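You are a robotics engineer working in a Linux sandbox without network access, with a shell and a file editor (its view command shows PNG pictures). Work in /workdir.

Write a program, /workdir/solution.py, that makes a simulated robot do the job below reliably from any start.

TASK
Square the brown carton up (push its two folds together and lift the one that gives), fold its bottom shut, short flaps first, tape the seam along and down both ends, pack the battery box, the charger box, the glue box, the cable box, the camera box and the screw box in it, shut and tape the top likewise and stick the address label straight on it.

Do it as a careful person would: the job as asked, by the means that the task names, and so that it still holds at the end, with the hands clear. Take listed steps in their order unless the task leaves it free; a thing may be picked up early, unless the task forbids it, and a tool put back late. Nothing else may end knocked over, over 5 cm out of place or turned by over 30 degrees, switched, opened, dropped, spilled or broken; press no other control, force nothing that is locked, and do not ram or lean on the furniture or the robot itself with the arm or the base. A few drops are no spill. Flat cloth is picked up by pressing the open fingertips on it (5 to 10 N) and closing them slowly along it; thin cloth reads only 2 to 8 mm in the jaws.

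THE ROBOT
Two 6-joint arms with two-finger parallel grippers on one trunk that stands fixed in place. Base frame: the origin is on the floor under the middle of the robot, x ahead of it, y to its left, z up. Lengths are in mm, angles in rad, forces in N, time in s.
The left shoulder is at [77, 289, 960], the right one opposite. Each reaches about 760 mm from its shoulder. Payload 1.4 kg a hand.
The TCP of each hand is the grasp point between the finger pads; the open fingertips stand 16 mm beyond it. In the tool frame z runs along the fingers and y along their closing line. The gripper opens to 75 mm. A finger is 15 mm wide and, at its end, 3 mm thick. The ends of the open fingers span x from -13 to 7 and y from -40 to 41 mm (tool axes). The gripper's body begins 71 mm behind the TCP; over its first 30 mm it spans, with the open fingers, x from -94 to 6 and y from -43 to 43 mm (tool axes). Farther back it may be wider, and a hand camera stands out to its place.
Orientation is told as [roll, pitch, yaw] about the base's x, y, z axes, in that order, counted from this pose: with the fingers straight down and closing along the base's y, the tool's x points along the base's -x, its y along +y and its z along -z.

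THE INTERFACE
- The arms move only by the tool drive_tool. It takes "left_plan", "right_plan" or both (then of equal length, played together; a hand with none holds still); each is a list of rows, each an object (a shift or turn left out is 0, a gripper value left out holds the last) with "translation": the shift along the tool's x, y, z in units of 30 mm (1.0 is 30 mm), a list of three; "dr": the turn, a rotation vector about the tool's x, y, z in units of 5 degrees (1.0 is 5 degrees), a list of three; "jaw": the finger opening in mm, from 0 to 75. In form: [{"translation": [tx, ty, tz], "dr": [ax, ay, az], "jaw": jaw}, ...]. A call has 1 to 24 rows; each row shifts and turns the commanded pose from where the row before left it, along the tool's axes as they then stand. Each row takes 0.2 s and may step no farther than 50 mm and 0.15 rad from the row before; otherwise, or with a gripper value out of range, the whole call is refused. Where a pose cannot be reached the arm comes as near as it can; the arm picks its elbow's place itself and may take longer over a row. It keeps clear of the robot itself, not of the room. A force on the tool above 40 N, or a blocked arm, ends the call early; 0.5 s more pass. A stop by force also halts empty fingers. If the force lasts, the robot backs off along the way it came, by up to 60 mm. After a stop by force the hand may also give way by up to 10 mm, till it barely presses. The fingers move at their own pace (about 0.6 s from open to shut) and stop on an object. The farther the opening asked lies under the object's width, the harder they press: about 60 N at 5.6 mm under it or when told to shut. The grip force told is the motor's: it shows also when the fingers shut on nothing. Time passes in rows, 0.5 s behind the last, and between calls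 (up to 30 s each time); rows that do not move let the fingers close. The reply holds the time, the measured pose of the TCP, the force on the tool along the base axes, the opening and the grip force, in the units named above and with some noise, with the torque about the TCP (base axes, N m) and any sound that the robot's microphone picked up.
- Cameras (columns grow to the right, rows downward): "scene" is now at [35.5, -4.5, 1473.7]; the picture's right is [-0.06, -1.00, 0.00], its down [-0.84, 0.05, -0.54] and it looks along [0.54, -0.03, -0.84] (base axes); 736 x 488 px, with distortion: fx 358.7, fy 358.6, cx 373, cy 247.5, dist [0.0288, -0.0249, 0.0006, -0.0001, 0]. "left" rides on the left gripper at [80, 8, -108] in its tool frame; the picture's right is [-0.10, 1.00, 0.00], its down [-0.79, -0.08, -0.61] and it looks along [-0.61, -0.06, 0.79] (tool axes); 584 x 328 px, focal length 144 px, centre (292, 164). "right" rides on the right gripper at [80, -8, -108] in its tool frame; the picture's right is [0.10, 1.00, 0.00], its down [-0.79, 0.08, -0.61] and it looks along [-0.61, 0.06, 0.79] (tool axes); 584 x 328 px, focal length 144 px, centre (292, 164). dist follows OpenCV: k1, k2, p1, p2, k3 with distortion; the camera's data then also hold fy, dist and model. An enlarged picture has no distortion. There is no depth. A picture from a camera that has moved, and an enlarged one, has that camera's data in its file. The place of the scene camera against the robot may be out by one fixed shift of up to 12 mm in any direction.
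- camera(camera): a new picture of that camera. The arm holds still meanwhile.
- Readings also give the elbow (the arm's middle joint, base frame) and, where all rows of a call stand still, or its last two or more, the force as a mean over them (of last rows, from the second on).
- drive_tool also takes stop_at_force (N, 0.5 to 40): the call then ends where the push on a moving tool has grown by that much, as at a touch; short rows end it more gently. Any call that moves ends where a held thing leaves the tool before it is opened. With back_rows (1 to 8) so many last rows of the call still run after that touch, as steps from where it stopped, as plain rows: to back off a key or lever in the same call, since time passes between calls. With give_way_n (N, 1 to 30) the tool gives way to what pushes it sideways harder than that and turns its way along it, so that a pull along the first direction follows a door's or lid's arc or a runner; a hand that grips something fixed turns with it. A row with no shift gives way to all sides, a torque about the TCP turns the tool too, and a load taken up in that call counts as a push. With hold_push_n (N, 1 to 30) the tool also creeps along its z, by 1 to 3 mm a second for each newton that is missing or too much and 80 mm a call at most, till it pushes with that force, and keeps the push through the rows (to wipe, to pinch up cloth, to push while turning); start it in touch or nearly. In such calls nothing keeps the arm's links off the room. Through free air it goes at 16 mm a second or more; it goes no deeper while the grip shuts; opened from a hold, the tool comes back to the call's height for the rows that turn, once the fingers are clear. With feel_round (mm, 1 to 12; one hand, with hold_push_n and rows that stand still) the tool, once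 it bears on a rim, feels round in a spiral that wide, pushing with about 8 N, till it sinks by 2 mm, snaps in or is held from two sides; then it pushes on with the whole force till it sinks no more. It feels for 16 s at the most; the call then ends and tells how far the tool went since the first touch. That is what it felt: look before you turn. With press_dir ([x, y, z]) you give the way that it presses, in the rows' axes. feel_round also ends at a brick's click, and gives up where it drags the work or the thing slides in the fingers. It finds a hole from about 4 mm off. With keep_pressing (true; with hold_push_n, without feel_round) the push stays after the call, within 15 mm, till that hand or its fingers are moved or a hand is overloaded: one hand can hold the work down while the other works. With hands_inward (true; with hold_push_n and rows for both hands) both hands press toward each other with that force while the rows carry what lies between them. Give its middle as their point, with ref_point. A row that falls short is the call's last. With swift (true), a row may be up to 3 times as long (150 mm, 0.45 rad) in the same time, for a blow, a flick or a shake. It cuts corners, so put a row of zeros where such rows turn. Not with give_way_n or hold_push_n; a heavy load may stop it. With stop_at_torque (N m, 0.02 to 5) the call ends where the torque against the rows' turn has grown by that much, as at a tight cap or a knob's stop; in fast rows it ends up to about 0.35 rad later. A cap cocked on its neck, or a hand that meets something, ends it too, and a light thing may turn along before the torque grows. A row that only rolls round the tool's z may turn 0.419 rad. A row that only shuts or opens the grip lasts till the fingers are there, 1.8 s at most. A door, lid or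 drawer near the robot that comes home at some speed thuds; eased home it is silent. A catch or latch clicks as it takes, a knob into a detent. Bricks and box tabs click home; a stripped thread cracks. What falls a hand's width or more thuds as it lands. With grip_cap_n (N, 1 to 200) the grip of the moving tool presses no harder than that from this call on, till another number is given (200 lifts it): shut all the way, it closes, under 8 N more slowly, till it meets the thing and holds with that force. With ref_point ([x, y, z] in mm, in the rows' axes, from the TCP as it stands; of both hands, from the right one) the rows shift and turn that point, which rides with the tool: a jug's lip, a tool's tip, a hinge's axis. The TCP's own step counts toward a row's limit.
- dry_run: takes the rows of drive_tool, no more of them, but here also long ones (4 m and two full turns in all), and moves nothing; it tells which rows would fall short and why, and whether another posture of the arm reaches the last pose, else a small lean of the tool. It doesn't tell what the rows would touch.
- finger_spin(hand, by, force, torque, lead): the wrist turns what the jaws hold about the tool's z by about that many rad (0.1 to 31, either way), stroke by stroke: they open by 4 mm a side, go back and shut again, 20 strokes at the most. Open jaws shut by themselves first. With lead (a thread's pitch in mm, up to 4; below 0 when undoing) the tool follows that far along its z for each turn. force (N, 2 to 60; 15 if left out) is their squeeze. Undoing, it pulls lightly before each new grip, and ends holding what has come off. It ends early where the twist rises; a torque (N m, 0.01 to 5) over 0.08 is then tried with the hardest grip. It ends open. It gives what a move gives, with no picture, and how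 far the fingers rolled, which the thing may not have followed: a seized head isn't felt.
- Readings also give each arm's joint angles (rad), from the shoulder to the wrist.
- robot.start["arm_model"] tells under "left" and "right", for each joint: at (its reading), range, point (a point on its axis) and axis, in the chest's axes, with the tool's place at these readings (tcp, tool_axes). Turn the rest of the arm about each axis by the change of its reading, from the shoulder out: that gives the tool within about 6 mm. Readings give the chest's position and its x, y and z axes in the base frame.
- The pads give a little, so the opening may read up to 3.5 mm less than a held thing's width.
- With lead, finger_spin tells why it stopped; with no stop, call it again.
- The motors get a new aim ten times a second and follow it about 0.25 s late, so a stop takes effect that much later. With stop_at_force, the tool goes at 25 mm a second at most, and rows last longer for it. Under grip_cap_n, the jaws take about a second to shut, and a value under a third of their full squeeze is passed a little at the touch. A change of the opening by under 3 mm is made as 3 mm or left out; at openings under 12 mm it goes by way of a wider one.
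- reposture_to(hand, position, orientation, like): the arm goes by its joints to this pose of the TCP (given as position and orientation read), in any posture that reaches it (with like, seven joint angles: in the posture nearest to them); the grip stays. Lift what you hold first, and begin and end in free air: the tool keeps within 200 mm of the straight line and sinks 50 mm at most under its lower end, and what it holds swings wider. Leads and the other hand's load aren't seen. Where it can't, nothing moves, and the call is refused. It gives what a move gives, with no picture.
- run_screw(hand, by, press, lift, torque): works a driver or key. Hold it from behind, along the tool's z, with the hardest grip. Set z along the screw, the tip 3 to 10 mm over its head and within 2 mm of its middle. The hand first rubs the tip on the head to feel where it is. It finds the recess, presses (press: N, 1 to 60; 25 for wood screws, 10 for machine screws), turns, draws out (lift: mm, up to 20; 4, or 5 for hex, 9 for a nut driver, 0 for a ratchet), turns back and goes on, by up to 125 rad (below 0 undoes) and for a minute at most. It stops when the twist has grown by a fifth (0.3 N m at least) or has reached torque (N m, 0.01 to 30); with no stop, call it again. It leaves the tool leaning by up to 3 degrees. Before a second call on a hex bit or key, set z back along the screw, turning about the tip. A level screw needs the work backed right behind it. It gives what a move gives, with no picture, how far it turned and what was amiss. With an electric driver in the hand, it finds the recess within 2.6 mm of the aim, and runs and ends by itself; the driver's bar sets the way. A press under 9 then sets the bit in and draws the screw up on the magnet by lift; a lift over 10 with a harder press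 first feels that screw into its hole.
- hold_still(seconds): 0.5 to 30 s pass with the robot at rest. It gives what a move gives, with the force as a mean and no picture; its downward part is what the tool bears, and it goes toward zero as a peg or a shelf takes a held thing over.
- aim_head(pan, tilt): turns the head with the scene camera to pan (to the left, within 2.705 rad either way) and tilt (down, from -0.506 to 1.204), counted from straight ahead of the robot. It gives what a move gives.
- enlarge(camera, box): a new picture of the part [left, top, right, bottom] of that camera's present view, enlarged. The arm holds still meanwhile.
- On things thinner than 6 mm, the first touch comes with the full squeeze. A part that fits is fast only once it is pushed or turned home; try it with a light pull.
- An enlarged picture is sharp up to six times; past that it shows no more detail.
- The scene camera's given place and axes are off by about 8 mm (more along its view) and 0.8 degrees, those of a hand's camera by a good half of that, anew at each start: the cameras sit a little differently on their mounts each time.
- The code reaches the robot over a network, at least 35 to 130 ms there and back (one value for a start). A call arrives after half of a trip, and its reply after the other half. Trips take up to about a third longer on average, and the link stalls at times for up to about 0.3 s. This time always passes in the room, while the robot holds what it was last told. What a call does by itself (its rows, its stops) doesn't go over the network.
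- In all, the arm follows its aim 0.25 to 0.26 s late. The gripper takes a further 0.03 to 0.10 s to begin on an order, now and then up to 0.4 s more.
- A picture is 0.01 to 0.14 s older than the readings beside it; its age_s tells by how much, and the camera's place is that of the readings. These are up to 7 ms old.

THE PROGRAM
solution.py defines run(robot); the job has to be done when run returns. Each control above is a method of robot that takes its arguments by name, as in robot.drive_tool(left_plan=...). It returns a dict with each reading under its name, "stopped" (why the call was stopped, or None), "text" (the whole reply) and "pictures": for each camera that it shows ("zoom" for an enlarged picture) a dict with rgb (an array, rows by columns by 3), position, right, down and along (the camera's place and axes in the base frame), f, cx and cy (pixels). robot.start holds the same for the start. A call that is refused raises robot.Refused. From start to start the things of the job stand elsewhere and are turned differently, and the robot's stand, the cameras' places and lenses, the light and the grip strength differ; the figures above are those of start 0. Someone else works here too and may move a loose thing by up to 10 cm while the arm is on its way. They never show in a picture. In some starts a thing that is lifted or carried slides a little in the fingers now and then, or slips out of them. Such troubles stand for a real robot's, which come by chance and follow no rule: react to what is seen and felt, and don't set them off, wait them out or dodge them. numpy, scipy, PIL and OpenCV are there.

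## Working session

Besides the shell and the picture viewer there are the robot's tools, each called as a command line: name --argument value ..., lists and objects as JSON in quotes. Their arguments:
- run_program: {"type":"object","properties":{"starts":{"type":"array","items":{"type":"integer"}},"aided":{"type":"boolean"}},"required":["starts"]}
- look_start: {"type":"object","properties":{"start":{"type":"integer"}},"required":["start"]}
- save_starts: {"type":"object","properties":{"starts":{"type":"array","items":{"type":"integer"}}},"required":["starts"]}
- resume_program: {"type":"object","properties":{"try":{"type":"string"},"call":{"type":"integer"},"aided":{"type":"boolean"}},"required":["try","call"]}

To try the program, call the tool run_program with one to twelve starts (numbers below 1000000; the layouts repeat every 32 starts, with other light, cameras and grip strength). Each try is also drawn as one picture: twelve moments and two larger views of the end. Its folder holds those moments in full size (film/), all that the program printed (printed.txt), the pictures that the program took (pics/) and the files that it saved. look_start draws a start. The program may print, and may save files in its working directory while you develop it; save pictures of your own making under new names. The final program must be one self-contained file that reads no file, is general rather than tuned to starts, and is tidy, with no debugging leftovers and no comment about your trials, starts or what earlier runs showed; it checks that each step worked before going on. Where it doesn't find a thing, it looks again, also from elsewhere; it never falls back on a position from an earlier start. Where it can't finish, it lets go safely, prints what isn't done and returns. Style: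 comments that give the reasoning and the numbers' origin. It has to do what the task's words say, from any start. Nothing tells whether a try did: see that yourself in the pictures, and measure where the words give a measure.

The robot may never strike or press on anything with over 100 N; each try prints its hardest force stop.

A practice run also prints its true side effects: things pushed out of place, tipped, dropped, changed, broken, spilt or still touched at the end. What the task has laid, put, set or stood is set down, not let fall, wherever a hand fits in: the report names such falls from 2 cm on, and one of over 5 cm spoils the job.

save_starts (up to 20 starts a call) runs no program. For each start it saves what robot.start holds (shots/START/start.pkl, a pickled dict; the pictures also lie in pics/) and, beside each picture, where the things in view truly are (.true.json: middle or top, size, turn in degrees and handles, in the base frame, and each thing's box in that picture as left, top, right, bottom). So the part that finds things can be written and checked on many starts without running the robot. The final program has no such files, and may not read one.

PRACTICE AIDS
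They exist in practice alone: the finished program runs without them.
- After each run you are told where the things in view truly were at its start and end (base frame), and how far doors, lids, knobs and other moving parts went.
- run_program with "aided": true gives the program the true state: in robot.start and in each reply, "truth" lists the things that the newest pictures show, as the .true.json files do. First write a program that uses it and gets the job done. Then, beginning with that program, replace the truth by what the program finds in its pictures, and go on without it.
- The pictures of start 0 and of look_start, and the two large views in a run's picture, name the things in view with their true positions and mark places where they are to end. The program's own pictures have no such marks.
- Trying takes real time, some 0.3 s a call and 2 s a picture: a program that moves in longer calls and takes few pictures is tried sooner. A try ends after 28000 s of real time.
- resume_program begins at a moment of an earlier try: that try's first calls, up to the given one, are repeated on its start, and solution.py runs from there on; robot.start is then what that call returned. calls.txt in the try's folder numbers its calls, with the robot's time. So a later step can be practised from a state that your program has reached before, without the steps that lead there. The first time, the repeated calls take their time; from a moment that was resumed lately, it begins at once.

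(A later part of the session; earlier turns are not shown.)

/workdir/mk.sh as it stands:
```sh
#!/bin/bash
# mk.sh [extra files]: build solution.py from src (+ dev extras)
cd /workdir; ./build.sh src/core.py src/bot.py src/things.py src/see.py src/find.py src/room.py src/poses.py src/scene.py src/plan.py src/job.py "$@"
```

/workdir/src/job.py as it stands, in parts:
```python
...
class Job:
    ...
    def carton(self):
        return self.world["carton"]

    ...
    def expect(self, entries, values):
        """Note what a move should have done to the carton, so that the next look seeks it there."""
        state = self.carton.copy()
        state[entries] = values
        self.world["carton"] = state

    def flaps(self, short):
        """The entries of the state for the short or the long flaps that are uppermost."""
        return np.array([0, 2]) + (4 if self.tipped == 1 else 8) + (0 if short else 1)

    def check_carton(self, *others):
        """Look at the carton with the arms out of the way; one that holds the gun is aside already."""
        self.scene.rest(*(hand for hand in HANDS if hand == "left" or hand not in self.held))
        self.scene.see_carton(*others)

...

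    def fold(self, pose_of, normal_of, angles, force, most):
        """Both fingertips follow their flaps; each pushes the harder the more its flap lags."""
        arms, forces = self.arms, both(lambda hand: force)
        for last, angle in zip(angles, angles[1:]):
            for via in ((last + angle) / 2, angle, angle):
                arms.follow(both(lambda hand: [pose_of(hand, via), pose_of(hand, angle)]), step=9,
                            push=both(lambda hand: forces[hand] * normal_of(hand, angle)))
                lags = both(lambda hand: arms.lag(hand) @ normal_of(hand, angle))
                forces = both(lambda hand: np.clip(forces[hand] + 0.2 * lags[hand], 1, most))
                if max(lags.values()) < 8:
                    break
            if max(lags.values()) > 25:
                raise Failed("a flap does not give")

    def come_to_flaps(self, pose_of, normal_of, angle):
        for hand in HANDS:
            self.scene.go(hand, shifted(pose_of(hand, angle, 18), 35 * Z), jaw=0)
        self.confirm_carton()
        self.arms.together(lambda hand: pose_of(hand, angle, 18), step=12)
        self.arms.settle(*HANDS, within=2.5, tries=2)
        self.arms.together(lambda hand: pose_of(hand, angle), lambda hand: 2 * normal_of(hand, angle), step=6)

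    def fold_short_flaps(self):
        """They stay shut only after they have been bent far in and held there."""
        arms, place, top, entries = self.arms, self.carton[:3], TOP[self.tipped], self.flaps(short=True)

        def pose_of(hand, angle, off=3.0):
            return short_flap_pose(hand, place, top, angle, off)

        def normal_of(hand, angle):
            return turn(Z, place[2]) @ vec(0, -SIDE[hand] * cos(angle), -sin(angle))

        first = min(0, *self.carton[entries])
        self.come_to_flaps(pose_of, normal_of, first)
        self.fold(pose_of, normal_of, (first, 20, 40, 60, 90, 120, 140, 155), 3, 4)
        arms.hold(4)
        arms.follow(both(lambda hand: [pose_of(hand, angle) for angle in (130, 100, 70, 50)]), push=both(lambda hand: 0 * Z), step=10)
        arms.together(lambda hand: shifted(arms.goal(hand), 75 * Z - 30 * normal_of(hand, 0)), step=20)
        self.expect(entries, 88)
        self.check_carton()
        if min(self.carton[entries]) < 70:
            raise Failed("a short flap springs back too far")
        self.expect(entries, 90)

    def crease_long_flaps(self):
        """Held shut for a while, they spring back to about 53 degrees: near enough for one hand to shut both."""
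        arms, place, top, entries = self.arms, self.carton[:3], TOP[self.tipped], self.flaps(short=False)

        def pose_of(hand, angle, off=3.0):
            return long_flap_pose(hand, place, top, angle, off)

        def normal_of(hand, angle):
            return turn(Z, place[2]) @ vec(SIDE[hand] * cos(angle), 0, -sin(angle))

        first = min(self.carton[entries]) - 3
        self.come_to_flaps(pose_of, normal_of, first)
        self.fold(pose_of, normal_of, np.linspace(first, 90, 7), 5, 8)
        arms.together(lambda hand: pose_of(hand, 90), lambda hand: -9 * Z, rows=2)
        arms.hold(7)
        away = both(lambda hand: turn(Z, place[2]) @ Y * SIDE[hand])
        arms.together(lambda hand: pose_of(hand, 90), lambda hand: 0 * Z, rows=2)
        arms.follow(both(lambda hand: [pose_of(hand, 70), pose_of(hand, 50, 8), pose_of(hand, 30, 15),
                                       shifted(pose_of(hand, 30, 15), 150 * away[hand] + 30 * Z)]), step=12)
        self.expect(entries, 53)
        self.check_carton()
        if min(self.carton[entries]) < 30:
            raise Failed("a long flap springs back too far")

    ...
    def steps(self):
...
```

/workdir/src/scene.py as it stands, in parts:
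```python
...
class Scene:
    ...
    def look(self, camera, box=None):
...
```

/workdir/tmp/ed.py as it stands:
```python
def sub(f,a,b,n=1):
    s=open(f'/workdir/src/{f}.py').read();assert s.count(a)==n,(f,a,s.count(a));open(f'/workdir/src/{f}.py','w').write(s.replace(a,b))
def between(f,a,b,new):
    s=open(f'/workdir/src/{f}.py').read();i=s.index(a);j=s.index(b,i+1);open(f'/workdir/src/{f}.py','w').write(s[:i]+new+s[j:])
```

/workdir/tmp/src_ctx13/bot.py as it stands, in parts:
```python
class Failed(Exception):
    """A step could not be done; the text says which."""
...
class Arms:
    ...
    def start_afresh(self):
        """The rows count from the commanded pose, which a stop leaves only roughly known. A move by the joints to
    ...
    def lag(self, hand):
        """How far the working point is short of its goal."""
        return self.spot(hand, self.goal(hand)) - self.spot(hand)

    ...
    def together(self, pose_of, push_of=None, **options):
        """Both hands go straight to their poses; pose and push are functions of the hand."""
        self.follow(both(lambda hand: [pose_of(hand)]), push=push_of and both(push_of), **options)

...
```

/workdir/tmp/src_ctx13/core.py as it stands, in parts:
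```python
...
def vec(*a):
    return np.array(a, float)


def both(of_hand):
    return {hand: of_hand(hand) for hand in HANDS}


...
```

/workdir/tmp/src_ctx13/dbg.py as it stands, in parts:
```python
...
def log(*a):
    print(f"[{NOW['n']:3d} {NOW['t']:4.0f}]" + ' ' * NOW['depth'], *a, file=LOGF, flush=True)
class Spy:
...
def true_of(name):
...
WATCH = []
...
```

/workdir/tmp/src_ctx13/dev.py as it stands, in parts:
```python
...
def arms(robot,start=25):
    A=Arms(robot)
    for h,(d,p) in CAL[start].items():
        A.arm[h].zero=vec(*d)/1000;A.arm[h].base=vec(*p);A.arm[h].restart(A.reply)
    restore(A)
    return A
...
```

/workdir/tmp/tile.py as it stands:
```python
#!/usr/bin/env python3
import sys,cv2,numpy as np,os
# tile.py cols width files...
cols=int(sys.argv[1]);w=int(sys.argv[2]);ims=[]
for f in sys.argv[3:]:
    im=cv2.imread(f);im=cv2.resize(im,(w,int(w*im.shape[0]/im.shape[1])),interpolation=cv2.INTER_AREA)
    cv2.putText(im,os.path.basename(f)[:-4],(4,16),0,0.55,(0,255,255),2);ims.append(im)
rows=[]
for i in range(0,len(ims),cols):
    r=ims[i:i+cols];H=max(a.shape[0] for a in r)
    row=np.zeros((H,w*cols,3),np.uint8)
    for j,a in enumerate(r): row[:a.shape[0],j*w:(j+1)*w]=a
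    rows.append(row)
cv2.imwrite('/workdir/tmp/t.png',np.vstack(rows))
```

```bash
cd /workdir; awk '/===== fold the bottom/,/EXC lay_tape/' runs/085_start11/log.txt | sed -E 's/ P\[[^]]*\] w0//g; s/  +/ /g' | cut -c1-210 | sed -n '1,75p'
```

```text
[191 362] ===== fold the bottom flaps
[192 362] FIT carton 0.94 [192] [393. -45.6 2.6 86.3 0.3 1.2 -0.1 0.6 -0.5 0.4 -1.4 0.1 1. ] | true inside [405.0, -50.0, 921.0] -88.0 rb=-0 
[192 362] > fold_short_flaps
[193 367] m21 l:[ 385 93 1028] lag[1 1 1] 
[194 373] m23 r:[ 398 -183 1027] lag[ 1 -2 2] 
[195 373] FIT carton 0.93 [195] [393. -45.4 2.7 86.3 0.3 1.2 -0.1 0.6 -0.5 0.4 -1.4 0.1 1. ] | true inside [405.0, -50.0, 921.0] -88.0 lb=0 fb=0 lw=86 bb=0 rb=-0 rw=86 
[196 374] m3 l:[385 93 993] lag[2 0 1] r:[ 398 -181 992] lag[ 1 -4 2] 
[197 375] m1 r:[ 399 -182 992] lag[ 1 -2 2] 
[198 376] m1 l:[386 94 993] lag[ 0 -1 1] r:[ 400 -183 995] lag[ 0 -1 -1] 
[199 377] m3 l:[389 74 996] lag[-2 4 -2] r:[ 399 -168 998] lag[ 0 -2 -4] 
[200 378] m4 l:[390 60 989] lag[-2 -5 2] r:[ 398 -153 990] lag[0 7 1] 
[201 380] m4 l:[389 43 977] lag[ 0 -9 3] r:[ 396 -131 977] lag[1 6 3] 
[202 381] m4 l:[387 24 961] lag[ 3 -6 1] r:[ 395 -114 961] lag[1 5 2] 
[203 382] m4 l:[392 12 932] lag[-1 -4 -3] r:[ 396 -103 931] lag[-1 5 -2] 
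[204 384] m4 l:[388 23 897] lag[ 2 -3 0] r:[ 395 -115 896] lag[1 4 2] 
[205 385] m4 l:[387 37 886] lag[ 2 0 -1] r:[ 397 -130 885] lag[-1 2 0] 
[206 386] m2 l:[386 49 881] lag[2 1 0] r:[ 400 -141 880] lag[-3 -1 0] 
[206 386] FOLDED inside [406.0, -50.0, 921.0] -88.0 lb=156 lw=88 lt=0 rb=151 rw=88 rt=-0 
[208 394] m14 l:[387 25 970] lag[3 0 2] r:[ 398 -116 971] lag[-2 0 1] 
[209 396] m5 l:[ 386 54 1045] lag[2 1 2] r:[ 399 -145 1046] lag[-1 -1 1] 
[210 401] m21 l:[154 543 984] lag[-3 -1 0] 
[211 406] m22 r:[ 151 -541 982] lag[ 0 -2 2] 
[212 406] FIT carton 0.99 [212] [394. -45.1 2.2 87.9 87. -0. 86.5 -2.4 -0.7 0.4 -1.9 -0.4 1. ] | true inside [406.0, -50.0, 921.0] -88.0 
[212 406] > crease_long_flaps
[213 412] m24 l:[ 283 10 1057] lag[ 0 -59 -25] 
[214 413] m3 l:[ 280 -47 1030] lag[ 2 -2 2] 
[215 418] m24 r:[ 506 -49 1031] lag[ 0 -1 2] 
[216 418] FIT carton 0.94 [216] [393.9 -45. 2.3 87.9 90. -0. 90. -2.4 -0.7 0.4 -1.9 -0.4 1. ] | true inside [406.0, -50.0, 921.0] -88.0 lb=92 fb=-2 lw=88 bb=-2 rb=89 rw=88 
[217 420] m3 l:[280 -49 997] lag[ 3 -1 0] r:[505 -49 993] lag[ 1 -2 4] 
[218 421] m1 l:[282 -49 994] lag[ 1 -1 3] r:[505 -50 997] lag[ 1 -1 0] 
[219 422] m1 l:[283 -49 996] lag[0 0 2] 
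[220 423] m3 l:[ 306 -49 1001] lag[-8 0 -3] r:[ 487 -50 1001] lag[ 4 -1 -3] 
[221 424] m4 l:[322 -46 998] lag[-5 -2 0] r:[467 -52 999] lag[4 0 0] 
[222 426] m4 l:[327 -48 991] lag[9 0 2] r:[457 -54 994] lag[-4 1 -1] 
[223 427] m4 l:[333 -48 979] lag[19 2 4] r:[447 -55 985] lag[-10 2 -3] 
[224 428] m2 l:[336 -46 976] lag[16 -1 7] r:[440 -56 979] lag[-3 3 4] 
[225 429] m4 l:[363 -28 944] lag[ 0 -18 24] r:[401 -63 941] lag[24 9 26] 
[226 431] m4 l:[367 -35 944] lag[ 1 -11 6] r:[418 -59 945] lag[1 5 5] 
[227 432] m2 l:[374 -41 943] lag[ -5 -5 -11] r:[431 -55 941] lag[-12 1 -9] 
[228 433] m2 l:[374 -41 944] lag[ -5 -5 -12] r:[430 -56 936] lag[-11 2 -4] 
[229 434] m2 l:[373 -41 941] lag[-4 -5 -9] r:[430 -56 935] lag[-11 2 -3] 
[229 434] FOLDED inside [472.0, -66.0, 920.0] -102.0 lb=92 fb=0 lw=90 bb=30 rb=89 rw=90 
[230 435] m2 l:[373 -41 941] lag[-4 -6 -9] LEAD84/0.10 r:[430 -61 927] lag[-11 7 5] 
[232 444] m2 l:[374 -44 947] lag[ -5 -2 -15] r:[433 -58 932] lag[-13 4 0] 
[233 448] m21 l:[ 324 102 1029] lag[-1 0 -2] r:[ 466 -200 1026] lag[ 0 -2 1] 
[234 454] m23 l:[154 545 984] lag[-3 -2 0] 
[235 459] m23 r:[ 152 -540 984] lag[-1 -2 0] 
[236 459] FIT carton 0.14 [236] [409.3 -31.5 3.1 86.5 90. 53.2 90. 53. -0.7 0.4 -3. -0.4 1. ] | true inside [465.0, -69.0, 921.0] -104.0 
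[238 460] FIT carton 0.39 [238] [442.3 -60. -43.8 94.8 90. 57.5 90. 60.3 -9.4 0.4 -7.4 -6.1 1. ] | true inside [465.0, -69.0, 921.0] -104.0 
[238 460] FIT carton 0.40 [238] [458.3 -64. -19.5 89.5 90. 49.7 90. 72.8 -1.7 0.4 -10.5 -5.9 1. ] | true inside [465.0, -69.0, 921.0] -104.0 
[238 460] FIT carton 0.62 [238] [452.7 -63.3 -12.7 91.2 90. 54.2 90. 55.7 0.5 0.4 0.7 -1.1 1. ] | true inside [465.0, -69.0, 921.0] -104.0 
[238 460] FIT carton 0.64 [238] [482.1 -70.9 -13. 92.3 90. 49.7 90. 58.7 -9. 0.4 -5.9 -24.5 1. ] | true inside [465.0, -69.0, 921.0] -104.0 
[238 460] FIT carton 0.42 [238] [474.7 -54. 10.5 96. 90. 50.2 90. 44.3 -7.5 0.4 -9.2 -8.6 1. ] | true inside [465.0, -69.0, 921.0] -104.0 
[238 460] FIT carton 0.40 [238] [442.9 -46.6 27.6 84.9 90. 55.7 90. 37.7 -6.2 0.4 -9.6 -9.4 1. ] | true inside [465.0, -69.0, 921.0] -104.0 
[238 460] FIT carton 0.31 [238] [421.7 -57.4 45.5 84.4 90. 56. 90. 53.5 0.1 -3.6 -9.1 -6.5 1. ] | true inside [465.0, -69.0, 921.0] -104.0 
[239 460] FIT carton 0.49 [239] [483.5 -70.8 -13.1 92.3 90. 45.5 90. 71. -11.9 0.4 -6.9 -25.6 1. ] | true inside [465.0, -69.0, 921.0] -104.0 
[239 460] EXC crease_long_flaps Failed('the carton is not in sight as it should be')
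[239 460] > back_off
[240 462] m3 l:[156 545 985] lag[-2 -1 0] r:[ 153 -537 984] lag[ 0 -3 0] 
[241 464] m4 l:[ 157 547 1029] lag[-3 -3 1] 
[242 465] m4 r:[ 154 -541 1027] lag[-2 0 1] 
[243 466] m2 l:[154 544 984] lag[-2 -1 0] 
[244 467] m2 r:[ 151 -541 983] lag[ 0 -2 1] 
[245 467] FIT carton 0.12 [245] [410.8 -32.4 2.1 86.7 90. 53. 90. 53. -0.7 0.4 -1.9 9.6 1. ] | true inside [465.0, -69.0, 921.0] -104.0 
[247 469] FIT carton 0.35 [247] [439.2 -62.7 -42.2 95.7 90. 55.3 90. 57.9 -9.6 0.4 -7.2 -6. 1. ] | true inside [465.0, -69.0, 921.0] -104.0 
[247 469] FIT carton 0.48 [247] [473.6 -64. -19.9 89.5 90. 55.4 90. 79.6 -6.7 0.4 -14.1 -12.3 1. ] | true inside [465.0, -69.0, 921.0] -104.0 
[247 469] FIT carton 0.62 [247] [452.7 -63.3 -12.7 91.2 90. 54.5 90. 55.9 0.5 0.4 -0.8 -1.1 1. ] | true inside [465.0, -69.0, 921.0] -104.0 
[247 469] FIT carton 0.60 [247] [483.1 -70.4 -12.1 91.7 90. 48.8 90. 61.2 -9.8 0.4 -7.1 -24.7 1. ] | true inside [465.0, -69.0, 921.0] -104.0 
[247 469] FIT carton 0.42 [247] [474. -53.7 11. 95.7 90. 50.5 90. 43.7 -7.3 0.4 -9.3 -8.1 1. ] | true inside [465.0, -69.0, 921.0] -104.0 
[247 469] FIT carton 0.39 [247] [442.5 -46.6 27.8 84.8 90. 55.8 90. 37.4 -6.1 0.4 -9.7 -9.3 1. ] | true inside [465.0, -69.0, 921.0] -104.0 
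[247 469] FIT carton 0.32 [247] [420.3 -57. 45.6 84.1 90. 55.4 90. 53.7 0.2 -3.6 -9.2 -6.3 1. ] | true inside [465.0, -69.0, 921.0] -104.0 
[248 469] FIT carton 0.60 [248] [453.7 -63.8 -13. 91.7 90. 53.5 90. 63.3 -0.3 0.4 -1.4 -1.4 1. ] | true inside [465.0, -69.0, 921.0] -104.0 
[248 469] > carry
[249 474] m19 l:[489 94 886] lag[2 1 0] 
[250 477] m13 r:[ 416 -221 884] lag[ 1 -2 2] 
```

```bash
cd /workdir && for r in 085_start11 085_start8 085_start9 085_start12; do echo $r; awk '/> crease_long/{n++} n==1' runs/$r/log.txt | awk '/FOLDED/{print; exit} /P\[ ?[-0-9]/' | grep -v 'P\[0 0 0\]' | sed -E 's/ w0//g; s/  +/ /g; s/\[ /[/g' | cut -c1-150; done
```

```text
085_start11
[220 423] m3 l:[306 -49 1001] lag[-8 0 -3] P[2 0 0] r:[487 -50 1001] lag[4 -1 -3] P[-2 0 0] 
[221 424] m4 l:[322 -46 998] lag[-5 -2 0] P[5 0 -1] r:[467 -52 999] lag[4 0 0] P[-5 0 -1] 
[222 426] m4 l:[327 -48 991] lag[9 0 2] P[4 0 -2] r:[457 -54 994] lag[-4 1 -1] P[-4 0 -2] 
[223 427] m4 l:[333 -48 979] lag[19 2 4] P[4 0 -4] r:[447 -55 985] lag[-10 2 -3] P[-4 0 -3] 
[224 428] m2 l:[336 -46 976] lag[16 -1 7] P[6 0 -5] r:[440 -56 979] lag[-3 3 4] P[-5 0 -5] 
[225 429] m4 l:[363 -28 944] lag[0 -18 24] P[4 0 -7] r:[401 -63 941] lag[24 9 26] P[-4 0 -6] 
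[226 431] m4 l:[367 -35 944] lag[1 -11 6] P[1 0 -4] r:[418 -59 945] lag[1 5 5] P[0 0 -1] 
[227 432] m2 l:[374 -41 943] lag[-5 -5 -11] P[0 0 -3] r:[431 -55 941] lag[-12 1 -9] P[0 0 -1] 
[228 433] m2 l:[374 -41 944] lag[-5 -5 -12] P[0 0 -5] r:[430 -56 936] lag[-11 2 -4] P[0 0 -3] 
[229 434] m2 l:[373 -41 941] lag[-4 -5 -9] P[0 0 -7] r:[430 -56 935] lag[-11 2 -3] P[0 0 -3] 
[229 434] FOLDED inside [472.0, -66.0, 920.0] -102.0 lb=92 fb=0 lw=90 bb=30 rb=89 rw=90 
085_start8
[223 409] m3 l:[292 -36 999] lag[-6 0 0] P[2 0 0] r:[472 -43 1000] lag[4 0 -1] P[-2 0 0] 
[224 410] m4 l:[307 -36 998] lag[-2 0 1] P[5 0 -1] r:[450 -44 996] lag[6 1 2] P[-5 0 -1] 
[225 412] m4 l:[319 -37 995] lag[4 1 -2] P[4 0 -2] r:[447 -45 994] lag[-8 1 -2] P[-3 0 -2] 
[226 413] m2 l:[322 -37 993] lag[2 1 -1] P[5 0 -3] r:[438 -46 990] lag[1 2 3] P[-5 0 -2] 
[227 414] m4 l:[340 -36 983] lag[0 0 -1] P[4 0 -4] r:[430 -46 987] lag[-8 1 -4] P[-4 0 -3] 
[228 415] m2 l:[340 -36 983] lag[0 0 -1] P[4 0 -4] r:[426 -46 984] lag[-3 2 -2] P[-5 0 -5] 
[229 417] m4 l:[351 -33 963] lag[0 -2 4] P[3 0 -5] r:[404 -45 958] lag[7 1 9] P[-4 0 -6] 
[230 418] m4 l:[349 -35 947] lag[6 0 3] P[1 0 -5] r:[405 -47 946] lag[1 2 4] P[-1 0 -5] 
[231 419] m2 l:[350 -36 931] lag[5 1 1] P[0 0 -5] r:[414 -44 940] lag[-8 0 -8] P[0 0 -4] 
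[231 419] FOLDED inside [375.0, -36.0, 919.0] -91.0 lb=92 fb=89 lw=88 bb=78 rb=91 rw=88 
085_start9
[211 396] m3 l:[304 -67 1001] lag[-4 1 -3] P[2 0 0] r:[485 -76 1000] lag[3 1 -1] P[-2 0 0] 
[212 398] m4 l:[319 -65 999] lag[0 -1 -1] P[5 0 -1] r:[465 -78 998] lag[4 3 1] P[-5 0 -1] 
[213 399] m4 l:[332 -67 996] lag[5 1 -4] P[4 0 -2] r:[457 -79 993] lag[-6 4 -1] P[-4 0 -2] 
[214 400] m4 l:[352 -70 984] lag[1 4 -2] P[4 0 -4] r:[445 -78 987] lag[-9 3 -4] P[-4 0 -4] 
[215 402] m2 l:[353 -69 983] lag[0 3 -1] P[5 0 -5] r:[435 -79 981] lag[0 3 1] P[-5 0 -5] 
[216 403] m4 l:[360 -63 959] lag[4 -3 7] P[3 0 -6] r:[418 -78 960] lag[7 2 7] P[-4 0 -6] 
[217 404] m4 l:[362 -65 947] lag[8 -1 3] P[2 0 -6] r:[417 -79 948] lag[2 4 1] P[-1 0 -5] 
[218 405] m2 l:[364 -67 932] lag[5 1 0] P[0 0 -6] r:[423 -78 931] lag[-4 2 1] P[0 0 -5] 
[218 405] FOLDED inside [396.0, -71.0, 921.0] -97.0 lb=94 fb=90 lw=91 bb=88 rb=90 rw=91 
085_start12
[252 454] m3 l:[293 -50 1001] lag[-5 0 -2] P[2 0 0] r:[472 -63 999] lag[4 0 0] P[-2 0 0] 
[253 456] m4 l:[310 -49 999] lag[-3 -1 -1] P[5 0 -1] r:[453 -65 997] lag[4 3 1] P[-5 0 -1] 
[254 457] m4 l:[320 -50 997] lag[5 0 -5] P[4 0 -2] r:[442 -65 992] lag[-4 4 0] P[-4 0 -2] 
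[255 459] m4 l:[341 -52 985] lag[0 2 -3] P[4 0 -4] r:[436 -65 989] lag[-13 3 -7] P[-3 0 -3] 
[256 460] m2 l:[342 -52 983] lag[-1 1 -2] P[5 0 -4] r:[421 -65 979] lag[2 3 3] P[-5 0 -5] 
[257 461] m4 l:[350 -48 958] lag[2 -3 9] P[3 0 -5] r:[407 -63 960] lag[5 2 6] P[-4 0 -6] 
[258 463] m4 l:[351 -50 948] lag[6 -1 1] P[1 0 -5] r:[404 -64 946] lag[3 2 3] P[-1 0 -5] 
[259 464] m2 l:[351 -52 933] lag[6 2 -1] P[0 0 -5] r:[410 -62 931] lag[-3 1 1] P[0 0 -5] 
[259 464] FOLDED inside [383.0, -55.0, 921.0] -96.0 lb=90 fb=90 lw=92 bb=90 rb=91 rw=92 
```

```bash
cd /workdir && cat rs.sh; cat > tmp/x_f.py <<'EOF'
_fs=Job.fold
def fold(self,*a):
    WATCH[:]=[watch_carton]
    try: _fs(self,*a)
    finally: WATCH[:]=[]
Job.fold=fold
_ff=Job.fold_flaps
def fold_flaps(self):
    self.check_carton(); self.expect(self.flaps(short=True), 90); self.crease_long_flaps()
Job.fold_flaps=fold_flaps
Job.attempt=lambda self,name,step: attempt1(self,name,step)
def attempt1(self,name,step):
    if name!='fold the bottom flaps' and name!='fold the top flaps': return True
    try: step()
    except Failed as e: print(e)
    print(true_of('carton')); raise SystemExit
EOF
./rs.sh "085_start11" "fold the bottom flaps" tmp/x_f.py
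```

```text
#!/bin/bash
# rs.sh "RUN RUN.." "step name" [files]: build for resume_program at the start of that step of these runs (prints the call numbers)
cd /workdir; t=$1; s=$2; shift; shift
python3 - "$t" "$s" <<'P'
import pickle,base64,sys,glob
out=[]
for r in sys.argv[1].split():
  for d in sorted(glob.glob(f'/workdir/runs/{r}*')):
    found=[x for x in pickle.load(open(d+'/rec.pkl','rb'))['states'] if x[1]==sys.argv[2]]
    if not found: continue
    n,name,st=found[0]
    t=[float(l[1:l.index(']')].split()[1]) for l in open(d+'/log.txt') if '===== '+name in l][0]
    out.append((t,name,base64.b64encode(st)));print(d,'call',n,'t',t)
open('/workdir/tmp/old.py','w').write(f'OLDS={out!r}\n')
P
./mk.sh src/dbg.py tmp/old.py "$@"
/workdir/runs/085_start11 call 191 t 362.0
```

```bash
cd /workdir && cat > tmp/x_f.py <<'EOF'
_fs=Job.fold
def fold(self,*a):
    WATCH[:]=[watch_carton]
    try: _fs(self,*a)
    finally: WATCH[:]=[]
Job.fold=fold
def run(robot):
    job=Job(Spy(robot)); job.steps(); job.arms.start_afresh()
    job.expect(job.flaps(short=True), 90); job.check_carton()
    try: job.crease_long_flaps()
    except Failed as e: print(e)
    job.scene.look('scene'); print(true_of('carton'))
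EOF
./rs.sh "085_start11" "fold the bottom flaps" tmp/x_f.py
```

```text
/workdir/runs/085_start11 call 191 t 362.0
```

resume_program --try "runs/085_start11" --call 211 --aided true

```text
start 11: the program ran to its end; ended at 463 s after 32 calls; force stops 0; side effects: none; picture: runs/086_start11/film.png
truly, at the start (base frame, mm): brown carton middle [427.0, -151.0, 742.0], turned -78.0 degrees; battery box middle [392.0, 48.0, 749.0], turned -101.0 degrees; brown carton inside top [384.0, -160.0, 828.0], turned -78.0 degrees; charger box middle [283.0, 315.0, 757.0], turned -88.0 degrees; glue box middle [531.0, 324.0, 753.0], turned -20.0 degrees; cable box middle [372.0, 372.0, 752.0], turned 79.0 degrees; camera box middle [521.0, 44.0, 751.0], turned -59.0 degrees; screw box middle [453.0, 137.0, 750.0], turned 5.0 degrees; address label middle [646.0, 154.0, 815.0], turned -108.0 degrees; brown carton left bottom flap middle [332.0, -135.0, 749.0], turned to 0.0 degrees (shut 90.0, open 0.0); brown carton front bottom flap middle [336.0, -170.0, 742.0], turned to 0.0 degrees (shut 90.0, open 0.0); brown carton left wall middle [420.0, -117.0, 749.0], turned to 2.0 degrees (shut 90.0, open 0.0); brown carton left top flap middle [508.0, -98.0, 749.0], turned to 0.0 degrees (shut 90.0, open 0.0); brown carton front top flap middle [519.0, -131.0, 742.0], turned to 0.0 degrees (shut 90.0, open 0.0); brown carton back bottom flap middle [371.0, -336.0, 752.0], turned to 0.0 degrees (shut 90.0, open 0.0); brown carton back wall middle [463.0, -317.0, 752.0], turned to 178.0 degrees (shut 90.0, open 0.0)
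truly, at the end (base frame, mm): brown carton middle [375.0, -57.0, 876.0], turned -104.0 degrees; battery box middle [280.0, 429.0, 749.0], turned 90.0 degrees; brown carton inside top [459.0, -79.0, 921.0], turned -104.0 degrees; charger box middle [283.0, 315.0, 757.0], turned -88.0 degrees; glue box middle [531.0, 324.0, 753.0], turned -20.0 degrees; cable box middle [372.0, 372.0, 752.0], turned 79.0 degrees; camera box middle [446.0, 445.0, 751.0], turned 0.0 degrees; screw box middle [453.0, 137.0, 750.0], turned 5.0 degrees; address label middle [646.0, 154.0, 815.0], turned -108.0 degrees; red tape gun middle [421.0, -651.0, 769.0], turned 19.0 degrees
truly, parts that move: brown carton left bottom flap turns from 90 (shut) to 0 (open) degrees: 0 at the start, 0 to 155.8 on the way, 91.9 at the end; brown carton front bottom flap turns from 90 (shut) to 0 (open) degrees: 0 at the start, -1.6 to 22.3 on the way, 5.9 at the end; brown carton left wall turns from 90 (shut) to 0 (open) degrees: 2 at the start, 2 to 135 on the way, 91.6 at the end; brown carton left top flap turns from 90 (shut) to 0 (open) degrees: 0 at the start, 0 to 0 on the way, 0 at the end; brown carton front top flap turns from 90 (shut) to 0 (open) degrees: 0 at the start, -0.7 to 0.5 on the way, 0.2 at the end; brown carton back bottom flap turns from 90 (shut) to 0 (open) degrees: 0 at the start, -1.9 to 40.6 on the way, 31.7 at the end; brown carton back wall turns from 90 (shut) to 0 (open) degrees: 178 at the start, 45 to 178 on the way, 88.4 at the end; brown carton back top flap turns from 90 (shut) to 0 (open) degrees: 0 at the start, 0 to 0.6 on the way, 0.6 at the end
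inside [459.0, -79.0, 921.0] -104.0
```

```bash
cd /workdir && grep 'inside' runs/086_start11/log.txt | sed -E 's/ w0//g; s/  +/ /g; s/\[ /[/g; s/(lb|rb|lw|rw|lt|rt|ft|bt)=[-0-9]+ //g' | cut -c1-190 | sed -n 1,16p; python3 tmp/tile.py 2 600 runs/086_start11/pics/*scene*.png runs/086_start11/pics/*zoom*.png 2>/dev/null; ls runs/086_start11/pics runs/086_start11/film
```

```text
[5 409] FIT carton 0.96 [5] [393.9 -45.1 2.3 87.9 90. -0.1 90. -2.2 -0.7 -1.7 -1.5 -0.3 1. ] | true inside [406.0, -50.0, 921.0] -88.0 
[9 421] FIT carton 0.95 [9] [393.8 -45.1 2.3 87.9 90. -0.1 90. -2.2 -0.7 -1.7 -1.5 -0.3 1. ] | true inside [406.0, -50.0, 921.0] -88.0 fb=-2 bb=-2 
[13 426] m4 l:[320 -45 997] lag[-3 -3 1] P[5 0 -1] r:[466 -53 998] lag[5 1 1] P[-5 0 -1] | inside [402.0, -53.0, 921.0] -91.0 fb=11 bb=14 
[14 427] m4 l:[329 -47 992] lag[6 -1 1] P[4 0 -2] r:[457 -54 994] lag[-4 1 -1] P[-3 0 -2] | inside [408.0, -59.0, 921.0] -94.0 fb=14 bb=24 
[15 428] m4 l:[335 -47 980] lag[17 0 3] P[4 0 -4] r:[447 -54 987] lag[-10 1 -4] P[-3 0 -3] | inside [410.0, -60.0, 921.0] -95.0 fb=20 bb=33 
[16 429] m2 l:[337 -47 978] lag[15 0 5] P[5 0 -5] r:[439 -55 982] lag[-3 1 0] P[-5 0 -5] | inside [411.0, -60.0, 921.0] -95.0 fb=22 bb=41 
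[17 431] m4 l:[362 -31 945] lag[2 -15 22] P[4 0 -7] r:[402 -61 944] lag[23 7 23] P[-4 0 -6] | inside [452.0, -69.0, 921.0] -102.0 fb=4 bb=32 
[18 432] m4 l:[366 -36 945] lag[3 -10 4] P[1 0 -4] r:[418 -57 946] lag[2 2 4] P[0 0 -1] | inside [458.0, -71.0, 921.0] -101.0 fb=3 bb=32 
[19 433] m2 l:[371 -40 943] lag[-2 -7 -11] P[0 0 -4] r:[429 -54 943] lag[-9 0 -11] P[0 0 -1] | inside [466.0, -73.0, 920.0] -101.0 fb=1 bb=32 
[20 434] m2 l:[371 -40 943] lag[-2 -6 -11] P[0 0 -6] r:[429 -55 936] lag[-9 1 -4] P[0 0 -3] | inside [467.0, -73.0, 920.0] -101.0 fb=1 bb=32 
[21 435] m2 l:[371 -40 942] lag[-2 -6 -10] P[0 0 -8] r:[428 -55 935] lag[-9 1 -3] P[0 0 -4] | inside [467.0, -73.0, 920.0] -101.0 fb=1 bb=32 
[28 460] FIT carton 0.18 [28] [412. -43.3 4.9 85. 90. 53. 90. 53. -0.7 -1.7 -2.3 1.6 1. ] | true inside [459.0, -79.0, 921.0] -104.0 
[30 462] FIT carton 0.35 [30] [431.7 -76. -41.2 96.7 90. 56.4 90. 54.6 -10.7 -1.7 -8.6 -7.1 1. ] | true inside [459.0, -79.0, 921.0] -104.0 
[30 462] FIT carton 0.42 [30] [454.6 -74.8 -23.9 89.5 90. 48.4 90. 73.8 -4.1 -1.7 -10.1 -8.3 1. ] | true inside [459.0, -79.0, 921.0] -104.0 
[30 462] FIT carton 0.60 [30] [447.1 -72.6 -13.6 91.1 90. 55.1 90. 55.6 0.5 -1.7 0.5 -1.1 1. ] | true inside [459.0, -79.0, 921.0] -104.0 
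[30 462] FIT carton 0.54 [30] [454.5 -66.7 -5.1 85.1 90. 48.8 90. 49.3 -0.1 -1.7 -2.2 -7.6 1. ] | true inside [459.0, -79.0, 921.0] -104.0 
runs/086_start11/film:
00_0s.png
01_25s.png
02_53s.png
03_80s.png
04_113s.png
05_152s.png
06_182s.png
07_227s.png
08_290s.png
09_362s.png
10_429s.png
11_463s.png

runs/086_start11/pics:
251_scene.json
251_scene.png
254_zoom.json
254_zoom.png
258_zoom.json
258_zoom.png
279_zoom.json
279_zoom.png
281_scene.json
281_scene.png
282_zoom.json
282_zoom.png
283_scene.json
283_scene.png
```

```bash
cd /workdir && cat > tmp/e1.py <<'EOF'
exec(open('/workdir/tmp/ed.py').read())
between('job','    def fold(self, pose_of','    def come_to_flaps','''    def fold(self, pose_of, normal_of, angles, force, most):
        """Both fingertips follow their flaps. Each pushes the harder the more its flap lags, and also along the flap
        against any slipping: nearer the crease it would shove the whole carton."""
        arms, forces = self.arms, both(lambda hand: vec(force, 0.5))
        for angle in angles[1:]:
            axes = both(lambda hand: np.array([normal_of(hand, angle), normal_of(hand, angle - 90)]))
            for _ in range(3):
                arms.together(lambda hand: pose_of(hand, angle), lambda hand: forces[hand] @ axes[hand], step=9, rows=2)
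                lags = both(lambda hand: axes[hand] @ arms.lag(hand))
                forces = both(lambda hand: np.clip(forces[hand] + 0.2 * lags[hand], (1, -1.5), (most, 3.5)))
                if np.max(list(lags.values())) < 7:
                    break
            if np.max(list(lags.values())) > 25:
                raise Failed("a flap does not give")

''')
sub('job','np.linspace(first, 90, 7), 5, 8)','np.linspace(first, 90, 10), 5, 8)')
sub('job','(first, 20, 40, 60, 90, 120, 140, 155), 3, 4)','(first, 20, 40, 60, 80, 100, 120, 140, 155), 3, 4)')
EOF
python3 tmp/e1.py; ./rs.sh "085_start11" "fold the bottom flaps" tmp/x_f.py
```

```text
/workdir/runs/085_start11 call 191 t 362.0
```

resume_program --try "runs/085_start11" --call 211 --aided true

```text
start 11: the program ran to its end; ended at 459 s after 29 calls; force stops 0; side effects: none; picture: runs/087_start11/film.png
truly, at the start (base frame, mm): brown carton middle [427.0, -151.0, 742.0], turned -78.0 degrees; battery box middle [392.0, 48.0, 749.0], turned -101.0 degrees; brown carton inside top [384.0, -160.0, 828.0], turned -78.0 degrees; charger box middle [283.0, 315.0, 757.0], turned -88.0 degrees; glue box middle [531.0, 324.0, 753.0], turned -20.0 degrees; cable box middle [372.0, 372.0, 752.0], turned 79.0 degrees; camera box middle [521.0, 44.0, 751.0], turned -59.0 degrees; screw box middle [453.0, 137.0, 750.0], turned 5.0 degrees; address label middle [646.0, 154.0, 815.0], turned -108.0 degrees; brown carton left bottom flap middle [332.0, -135.0, 749.0], turned to 0.0 degrees (shut 90.0, open 0.0); brown carton front bottom flap middle [336.0, -170.0, 742.0], turned to 0.0 degrees (shut 90.0, open 0.0); brown carton left wall middle [420.0, -117.0, 749.0], turned to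 2.0 degrees (shut 90.0, open 0.0); brown carton left top flap middle [508.0, -98.0, 749.0], turned to 0.0 degrees (shut 90.0, open 0.0); brown carton front top flap middle [519.0, -131.0, 742.0], turned to 0.0 degrees (shut 90.0, open 0.0); brown carton back bottom flap middle [371.0, -336.0, 752.0], turned to 0.0 degrees (shut 90.0, open 0.0); brown carton back wall middle [463.0, -317.0, 752.0], turned to 178.0 degrees (shut 90.0, open 0.0)
truly, at the end (base frame, mm): brown carton middle [319.0, -48.0, 876.0], turned -97.0 degrees; battery box middle [280.0, 429.0, 749.0], turned 90.0 degrees; charger box middle [283.0, 315.0, 757.0], turned -88.0 degrees; glue box middle [531.0, 324.0, 753.0], turned -20.0 degrees; cable box middle [372.0, 372.0, 752.0], turned 79.0 degrees; camera box middle [446.0, 445.0, 751.0], turned 0.0 degrees; screw box middle [453.0, 137.0, 750.0], turned 5.0 degrees; address label middle [646.0, 154.0, 815.0], turned -108.0 degrees; red tape gun middle [421.0, -651.0, 769.0], turned 19.0 degrees
truly, parts that move: brown carton left bottom flap turns from 90 (shut) to 0 (open) degrees: 0 at the start, 0 to 92.3 on the way, 92.2 at the end; brown carton front bottom flap turns from 90 (shut) to 0 (open) degrees: 0 at the start, -1.5 to 90.3 on the way, 52.9 at the end; brown carton left wall turns from 90 (shut) to 0 (open) degrees: 2 at the start, 2 to 92.1 on the way, 91.8 at the end; brown carton left top flap turns from 90 (shut) to 0 (open) degrees: 0 at the start, 0 to 0 on the way, 0 at the end; brown carton front top flap turns from 90 (shut) to 0 (open) degrees: 0 at the start, 0 to 0.2 on the way, 0.2 at the end; brown carton back bottom flap turns from 90 (shut) to 0 (open) degrees: 0 at the start, -1.5 to 90.3 on the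 way, 52.9 at the end; brown carton back wall turns from 90 (shut) to 0 (open) degrees: 178 at the start, 87.9 to 178 on the way, 88.2 at the end; brown carton right bottom flap turns from 90 (shut) to 0 (open) degrees: 89.2 at the start, 89.1 to 90.4 on the way, 89.2 at the end
inside [405.0, -58.0, 921.0] -97.0
```

```bash
cd /workdir && cat > tmp/fl.sh <<'EOF'
grep 'inside' /workdir/runs/$1*/log.txt | grep -v FIT | sed -E 's/ w0//g; s/  +/ /g; s/\[ /[/g; s/(lb|rb|lw|rw|lt|rt)=[-0-9]+ //g; s/\.0//g' | cut -c1-170
EOF
chmod +x tmp/fl.sh; tmp/fl.sh 087
```

```text
[12 425] m2 l:[320 -44 998] lag[-10 -4 1] P[5 0 0] r:[469 -51 998] lag[8 -1 1] P[-5 0 0] | inside [404, -56, 921] -96 fb=9 bb=12 
[13 426] m2 l:[321 -45 997] lag[2 -3 0] P[3 0 0] r:[469 -52 999] lag[-4 0 -2] P[-3 0 0] | inside [404, -57, 921] -96 fb=10 bb=13 
[14 427] m2 l:[327 -46 995] lag[8 -1 -2] P[3 0 -1] r:[457 -53 994] lag[-5 0 -1] P[-4 0 -2] | inside [406, -58, 921] -97 fb=14 bb=22 
[15 428] m2 l:[330 -46 994] lag[6 -1 -1] P[5 0 -1] r:[454 -53 993] lag[-1 0 0] P[-5 0 -2] | inside [407, -58, 921] -97 fb=15 bb=24 
[16 429] m2 l:[344 -47 988] lag[2 0 -2] P[6 0 -3] r:[447 -53 990] lag[-6 0 -3] P[-5 0 -3] | inside [407, -58, 921] -97 fb=28 bb=30 
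[17 430] m2 l:[356 -48 979] lag[1 1 0] P[5 0 -4] r:[428 -52 975] lag[3 -2 4] P[-5 0 -4] | inside [407, -58, 921] -97 fb=42 bb=49 
[18 431] m2 l:[366 -42 965] lag[-2 -4 3] P[5 0 -5] r:[423 -52 967] lag[2 -2 0] P[-4 0 -4] | inside [407, -58, 921] -97 fb=57 bb=58 
[19 432] m2 l:[363 -42 953] lag[5 -4 3] P[3 0 -5] r:[419 -52 955] lag[2 -2 0] P[-3 0 -5] | inside [408, -58, 921] -97 fb=65 bb=68 
[20 433] m2 l:[367 -43 943] lag[3 -3 1] P[3 0 -5] r:[423 -54 946] lag[-4 0 -2] P[-1 0 -5] | inside [408, -58, 921] -97 fb=77 bb=75 
[21 434] m2 l:[368 -43 931] lag[1 -3 1] P[3 0 -6] r:[421 -57 930] lag[-2 3 2] P[-1 0 -6] | inside [407, -58, 921] -97 fb=90 bb=89 
```

```bash
cd /workdir && grep PLAN runs/085_start14/log.txt | cut -c1-200; awk '/===== turn its bottom/,/EXC/' runs/085_start14/log.txt | sed -E 's/ w0//g; s/  +/ /g; s/\[ /[/g; s/(lb|rb|lt|rt|fb|bb|ft|bt)=[-0-9]+ //g; s/\.0//g' | cut -c1-170 | sed -n '1,60p'
```

```text
[ 42   82] PLAN [340. -50.   0.] [ 400. -115.   41.] [340. -50.   0.] [ 455. -220.   -8.] table [ 186. -958.  806.  374.] board [ 673.5 -314.5   -0.4]
[195 363] ===== turn its bottom up
[196 363] FIT carton 0.97 [196] [461. -214.4 -5.3 93.1 -0.9 0. 0.1 0.7 0.4 0.6 0.7 0. 0. ] | true inside [430, -207, 828] -95 rw=93 
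[196 363] > carry
[197 369] m24 l:[514 57 879] lag[-38 -109 -50] P[0 0 0] 
[198 370] m5 l:[472 -50 827] lag[4 -2 2] P[0 0 0] 
[199 374] m13 r:[446 -375 829] lag[-1 -2 -1] P[0 0 0] 
[201 374] FIT carton 0.81 [200, 201] [459.8 -213.6 -5.8 92.7 -0.9 0. 0.1 0.7 0.4 0.6 0.7 0. 0. ] | true inside [430, -207, 828] -95 lw=93 rw=93 
[202 375] m1 l:[470 -73 825] lag[4 -1 3] P[0 0 0] r:[445 -351 827] lag[0 -2 2] P[0 0 0] 
[203 376] m1 l:[475 -75 830] lag[-1 1 -1] P[0 0 0] r:[447 -354 830] lag[-1 1 -1] P[0 0 0] 
[204 377] m3 l:[473 -91 830] lag[-1 2 -1] P[0 0 0] r:[448 -339 830] lag[-1 1 -2] P[0 0 0] 
[205 379] m4 l:[472 -95 832] lag[0 4 -3] P[-1 -8 0] r:[447 -336 831] lag[0 0 -2] P[1 8 0] 
[206 380] m1 l:[472 -95 834] lag[0 4 2] P[-1 -8 1] r:[448 -335 840] lag[-1 -1 -4] P[1 8 1] 
[207 381] m6 l:[436 -54 833] lag[3 4 3] P[-1 -8 1] r:[424 -295 841] lag[-3 0 -5] P[1 8 1] 
[208 383] m6 l:[406 -13 837] lag[1 4 -1] P[0 -8 1] r:[398 -256 841] lag[-4 1 -5] P[0 8 1] 
[209 385] m6 l:[387 27 846] lag[-13 5 -11] P[0 -8 1] r:[359 -217 832] lag[8 3 4] P[0 8 1] 
[210 387] m6 l:[348 68 846] lag[-8 5 -10] P[0 -8 1] r:[351 -175 848] lag[-11 2 -12] P[0 8 1] 
[211 388] m1 l:[342 71 832] lag[-2 2 -3] P[0 -8 0] r:[350 -175 838] lag[-10 2 -10] P[0 8 0] 
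[212 389] m4 l:[340 74 828] lag[0 -1 0] P[0 0 0] r:[347 -178 830] lag[-7 5 -2] P[0 0 0] 
[213 391] m5 l:[337 114 824] lag[3 -1 4] P[0 0 0] r:[341 -213 830] lag[-1 0 -1] P[0 0 0] 
[214 395] m17 l:[151 544 976] lag[0 -1 8] P[0 0 0] 
[215 399] m14 r:[152 -542 984] lag[0 -1 0] P[0 0 0] 
[216 399] FIT carton 0.99 [216] [346.1 -82. -4.2 92.2 2. 0. 0.2 3.5 0.9 -1. 0.4 0. 0. ] | true inside [314, -78, 828] -94 rw=93 
[216 399] > carry
[217 403] m18 l:[358 81 828] lag[0 -1 1] P[0 0 0] 
[218 407] m14 r:[334 -244 830] lag[0 -1 -1] P[0 0 0] 
[220 407] FIT carton 0.81 [219, 220] [348.7 -81.5 -3.6 92.3 2. 0. 0.2 3.5 0.9 -1. 0.4 0. 0. ] | true inside [314, -78, 828] -94 lw=93 rw=93 
[221 408] m1 l:[356 59 826] lag[2 0 2] P[0 0 0] r:[340 -220 829] lag[0 -1 -1] P[0 0 0] 
[222 409] m1 l:[357 58 829] lag[0 1 0] P[0 0 0] 
[223 410] m1 r:[340 -221 829] lag[0 0 -1] P[0 0 0] 
[224 411] m3 l:[358 42 831] lag[-2 1 -2] P[0 0 0] r:[342 -208 831] lag[-1 1 -2] P[0 0 0] 
[225 413] m4 l:[358 38 832] lag[-2 3 -4] P[-1 -8 0] r:[341 -205 831] lag[0 1 -3] P[1 8 0] 
[226 414] m1 l:[357 38 835] lag[0 3 1] P[-1 -8 1] r:[344 -205 838] lag[-3 1 -2] P[1 8 1] 
[227 414] m1 l:[351 46 834] lag[2 3 1] P[0 -8 1] r:[346 -198 840] lag[-5 2 -5] P[0 8 1] 
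[228 415] m1 l:[346 54 834] lag[2 4 1] P[0 -8 1] r:[345 -190 841] lag[-5 1 -5] P[0 8 1] 
[229 416] m1 l:[340 62 834] lag[4 3 2] P[0 -8 1] r:[344 -182 841] lag[-3 1 -5] P[0 8 1] 
[230 417] m1 l:[336 71 834] lag[4 2 2] P[0 -8 1] r:[343 -173 841] lag[-3 0 -5] P[0 8 1] 
[231 418] m1 l:[339 69 832] lag[1 4 -4] P[0 -8 0] r:[345 -175 832] lag[-5 2 -3] P[0 8 0] 
[232 420] m4 l:[339 74 828] lag[1 -1 1] P[0 0 0] r:[344 -177 829] lag[-4 4 -1] P[0 0 0] 
[233 421] m5 l:[338 114 826] lag[2 -1 3] P[0 0 0] r:[339 -214 829] lag[1 1 -1] P[0 0 0] 
[234 425] m17 l:[151 542 976] lag[0 1 8] P[0 0 0] 
[235 429] m14 r:[153 -544 984] lag[-1 1 0] P[0 0 0] 
[236 429] FIT carton 0.90 [236] [338.3 -55.5 1.2 88.7 1.9 0. 0.6 3.5 0.7 -0.4 0.8 0. 0. ] | true inside [306, -45, 828] -88 rw=86 
[236 429] > carry
[237 434] m22 l:[334 108 827] lag[1 -1 2] P[0 0 0] 
[238 438] m16 r:[342 -218 828] lag[0 0 1] P[0 0 0] 
[240 438] FIT carton 0.76 [239, 240] [338.7 -45.8 1.8 86.1 1.9 0. 0.6 3.5 0.7 -0.4 0.8 0. 0. ] | true inside [306, -45, 828] -88 lw=86 rw=86 
[241 440] m2 l:[334 95 827] lag[0 -1 2] P[0 0 0] r:[343 -184 829] lag[0 -2 0] P[0 0 0] 
[242 440] m1 l:[334 94 827] lag[0 1 1] P[0 0 0] 
[243 442] m3 l:[335 78 830] lag[0 1 -1] P[0 0 0] r:[343 -172 828] lag[0 1 1] P[0 0 0] 
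[244 443] m4 l:[334 75 831] lag[1 3 -2] P[0 -10 0] r:[342 -168 828] lag[1 -1 0] P[0 10 0] 
[245 444] m2 l:[331 74 847] lag[4 3 2] P[0 -10 1] r:[346 -168 853] lag[-3 -1 -5] P[0 10 1] 
[246 446] m6 l:[328 52 907] lag[8 24 -26] P[0 -10 1] r:[330 -150 893] lag[12 -20 -12] P[0 10 1] 
[247 448] m6 l:[330 51 935] lag[7 25 -30] P[0 -10 1] r:[331 -146 921] lag[10 -24 -17] P[0 10 1] 
[248 450] m6 l:[331 51 947] lag[6 24 -28] P[0 -10 1] r:[334 -144 939] lag[7 -27 -20] P[0 10 1] 
[249 452] m6 l:[334 51 947] lag[5 23 -25] P[0 -10 1] r:[336 -143 942] lag[4 -28 -20] P[0 10 1] 
[250 454] m6 l:[338 52 936] lag[1 22 -22] P[0 -10 1] r:[341 -144 935] lag[0 -29 -20] P[0 10 1] 
[251 456] m6 l:[341 48 922] lag[-1 25 -26] P[0 -10 1] r:[346 -144 916] lag[-6 -29 -20] P[0 10 1] 
[252 457] m3 l:[343 45 916] lag[-3 28 -41] P[0 -10 0] r:[345 -144 910] lag[-5 -29 -35] P[0 10 0] 
[253 458] m4 l:[342 51 910] lag[-2 22 -35] P[0 0 0] r:[344 -153 907] lag[-4 -20 -32] P[0 0 0] 
[254 460] m5 l:[340 112 877] lag[0 1 -2] P[0 0 0] r:[340 -212 878] lag[0 -1 -3] P[0 0 0] 
```

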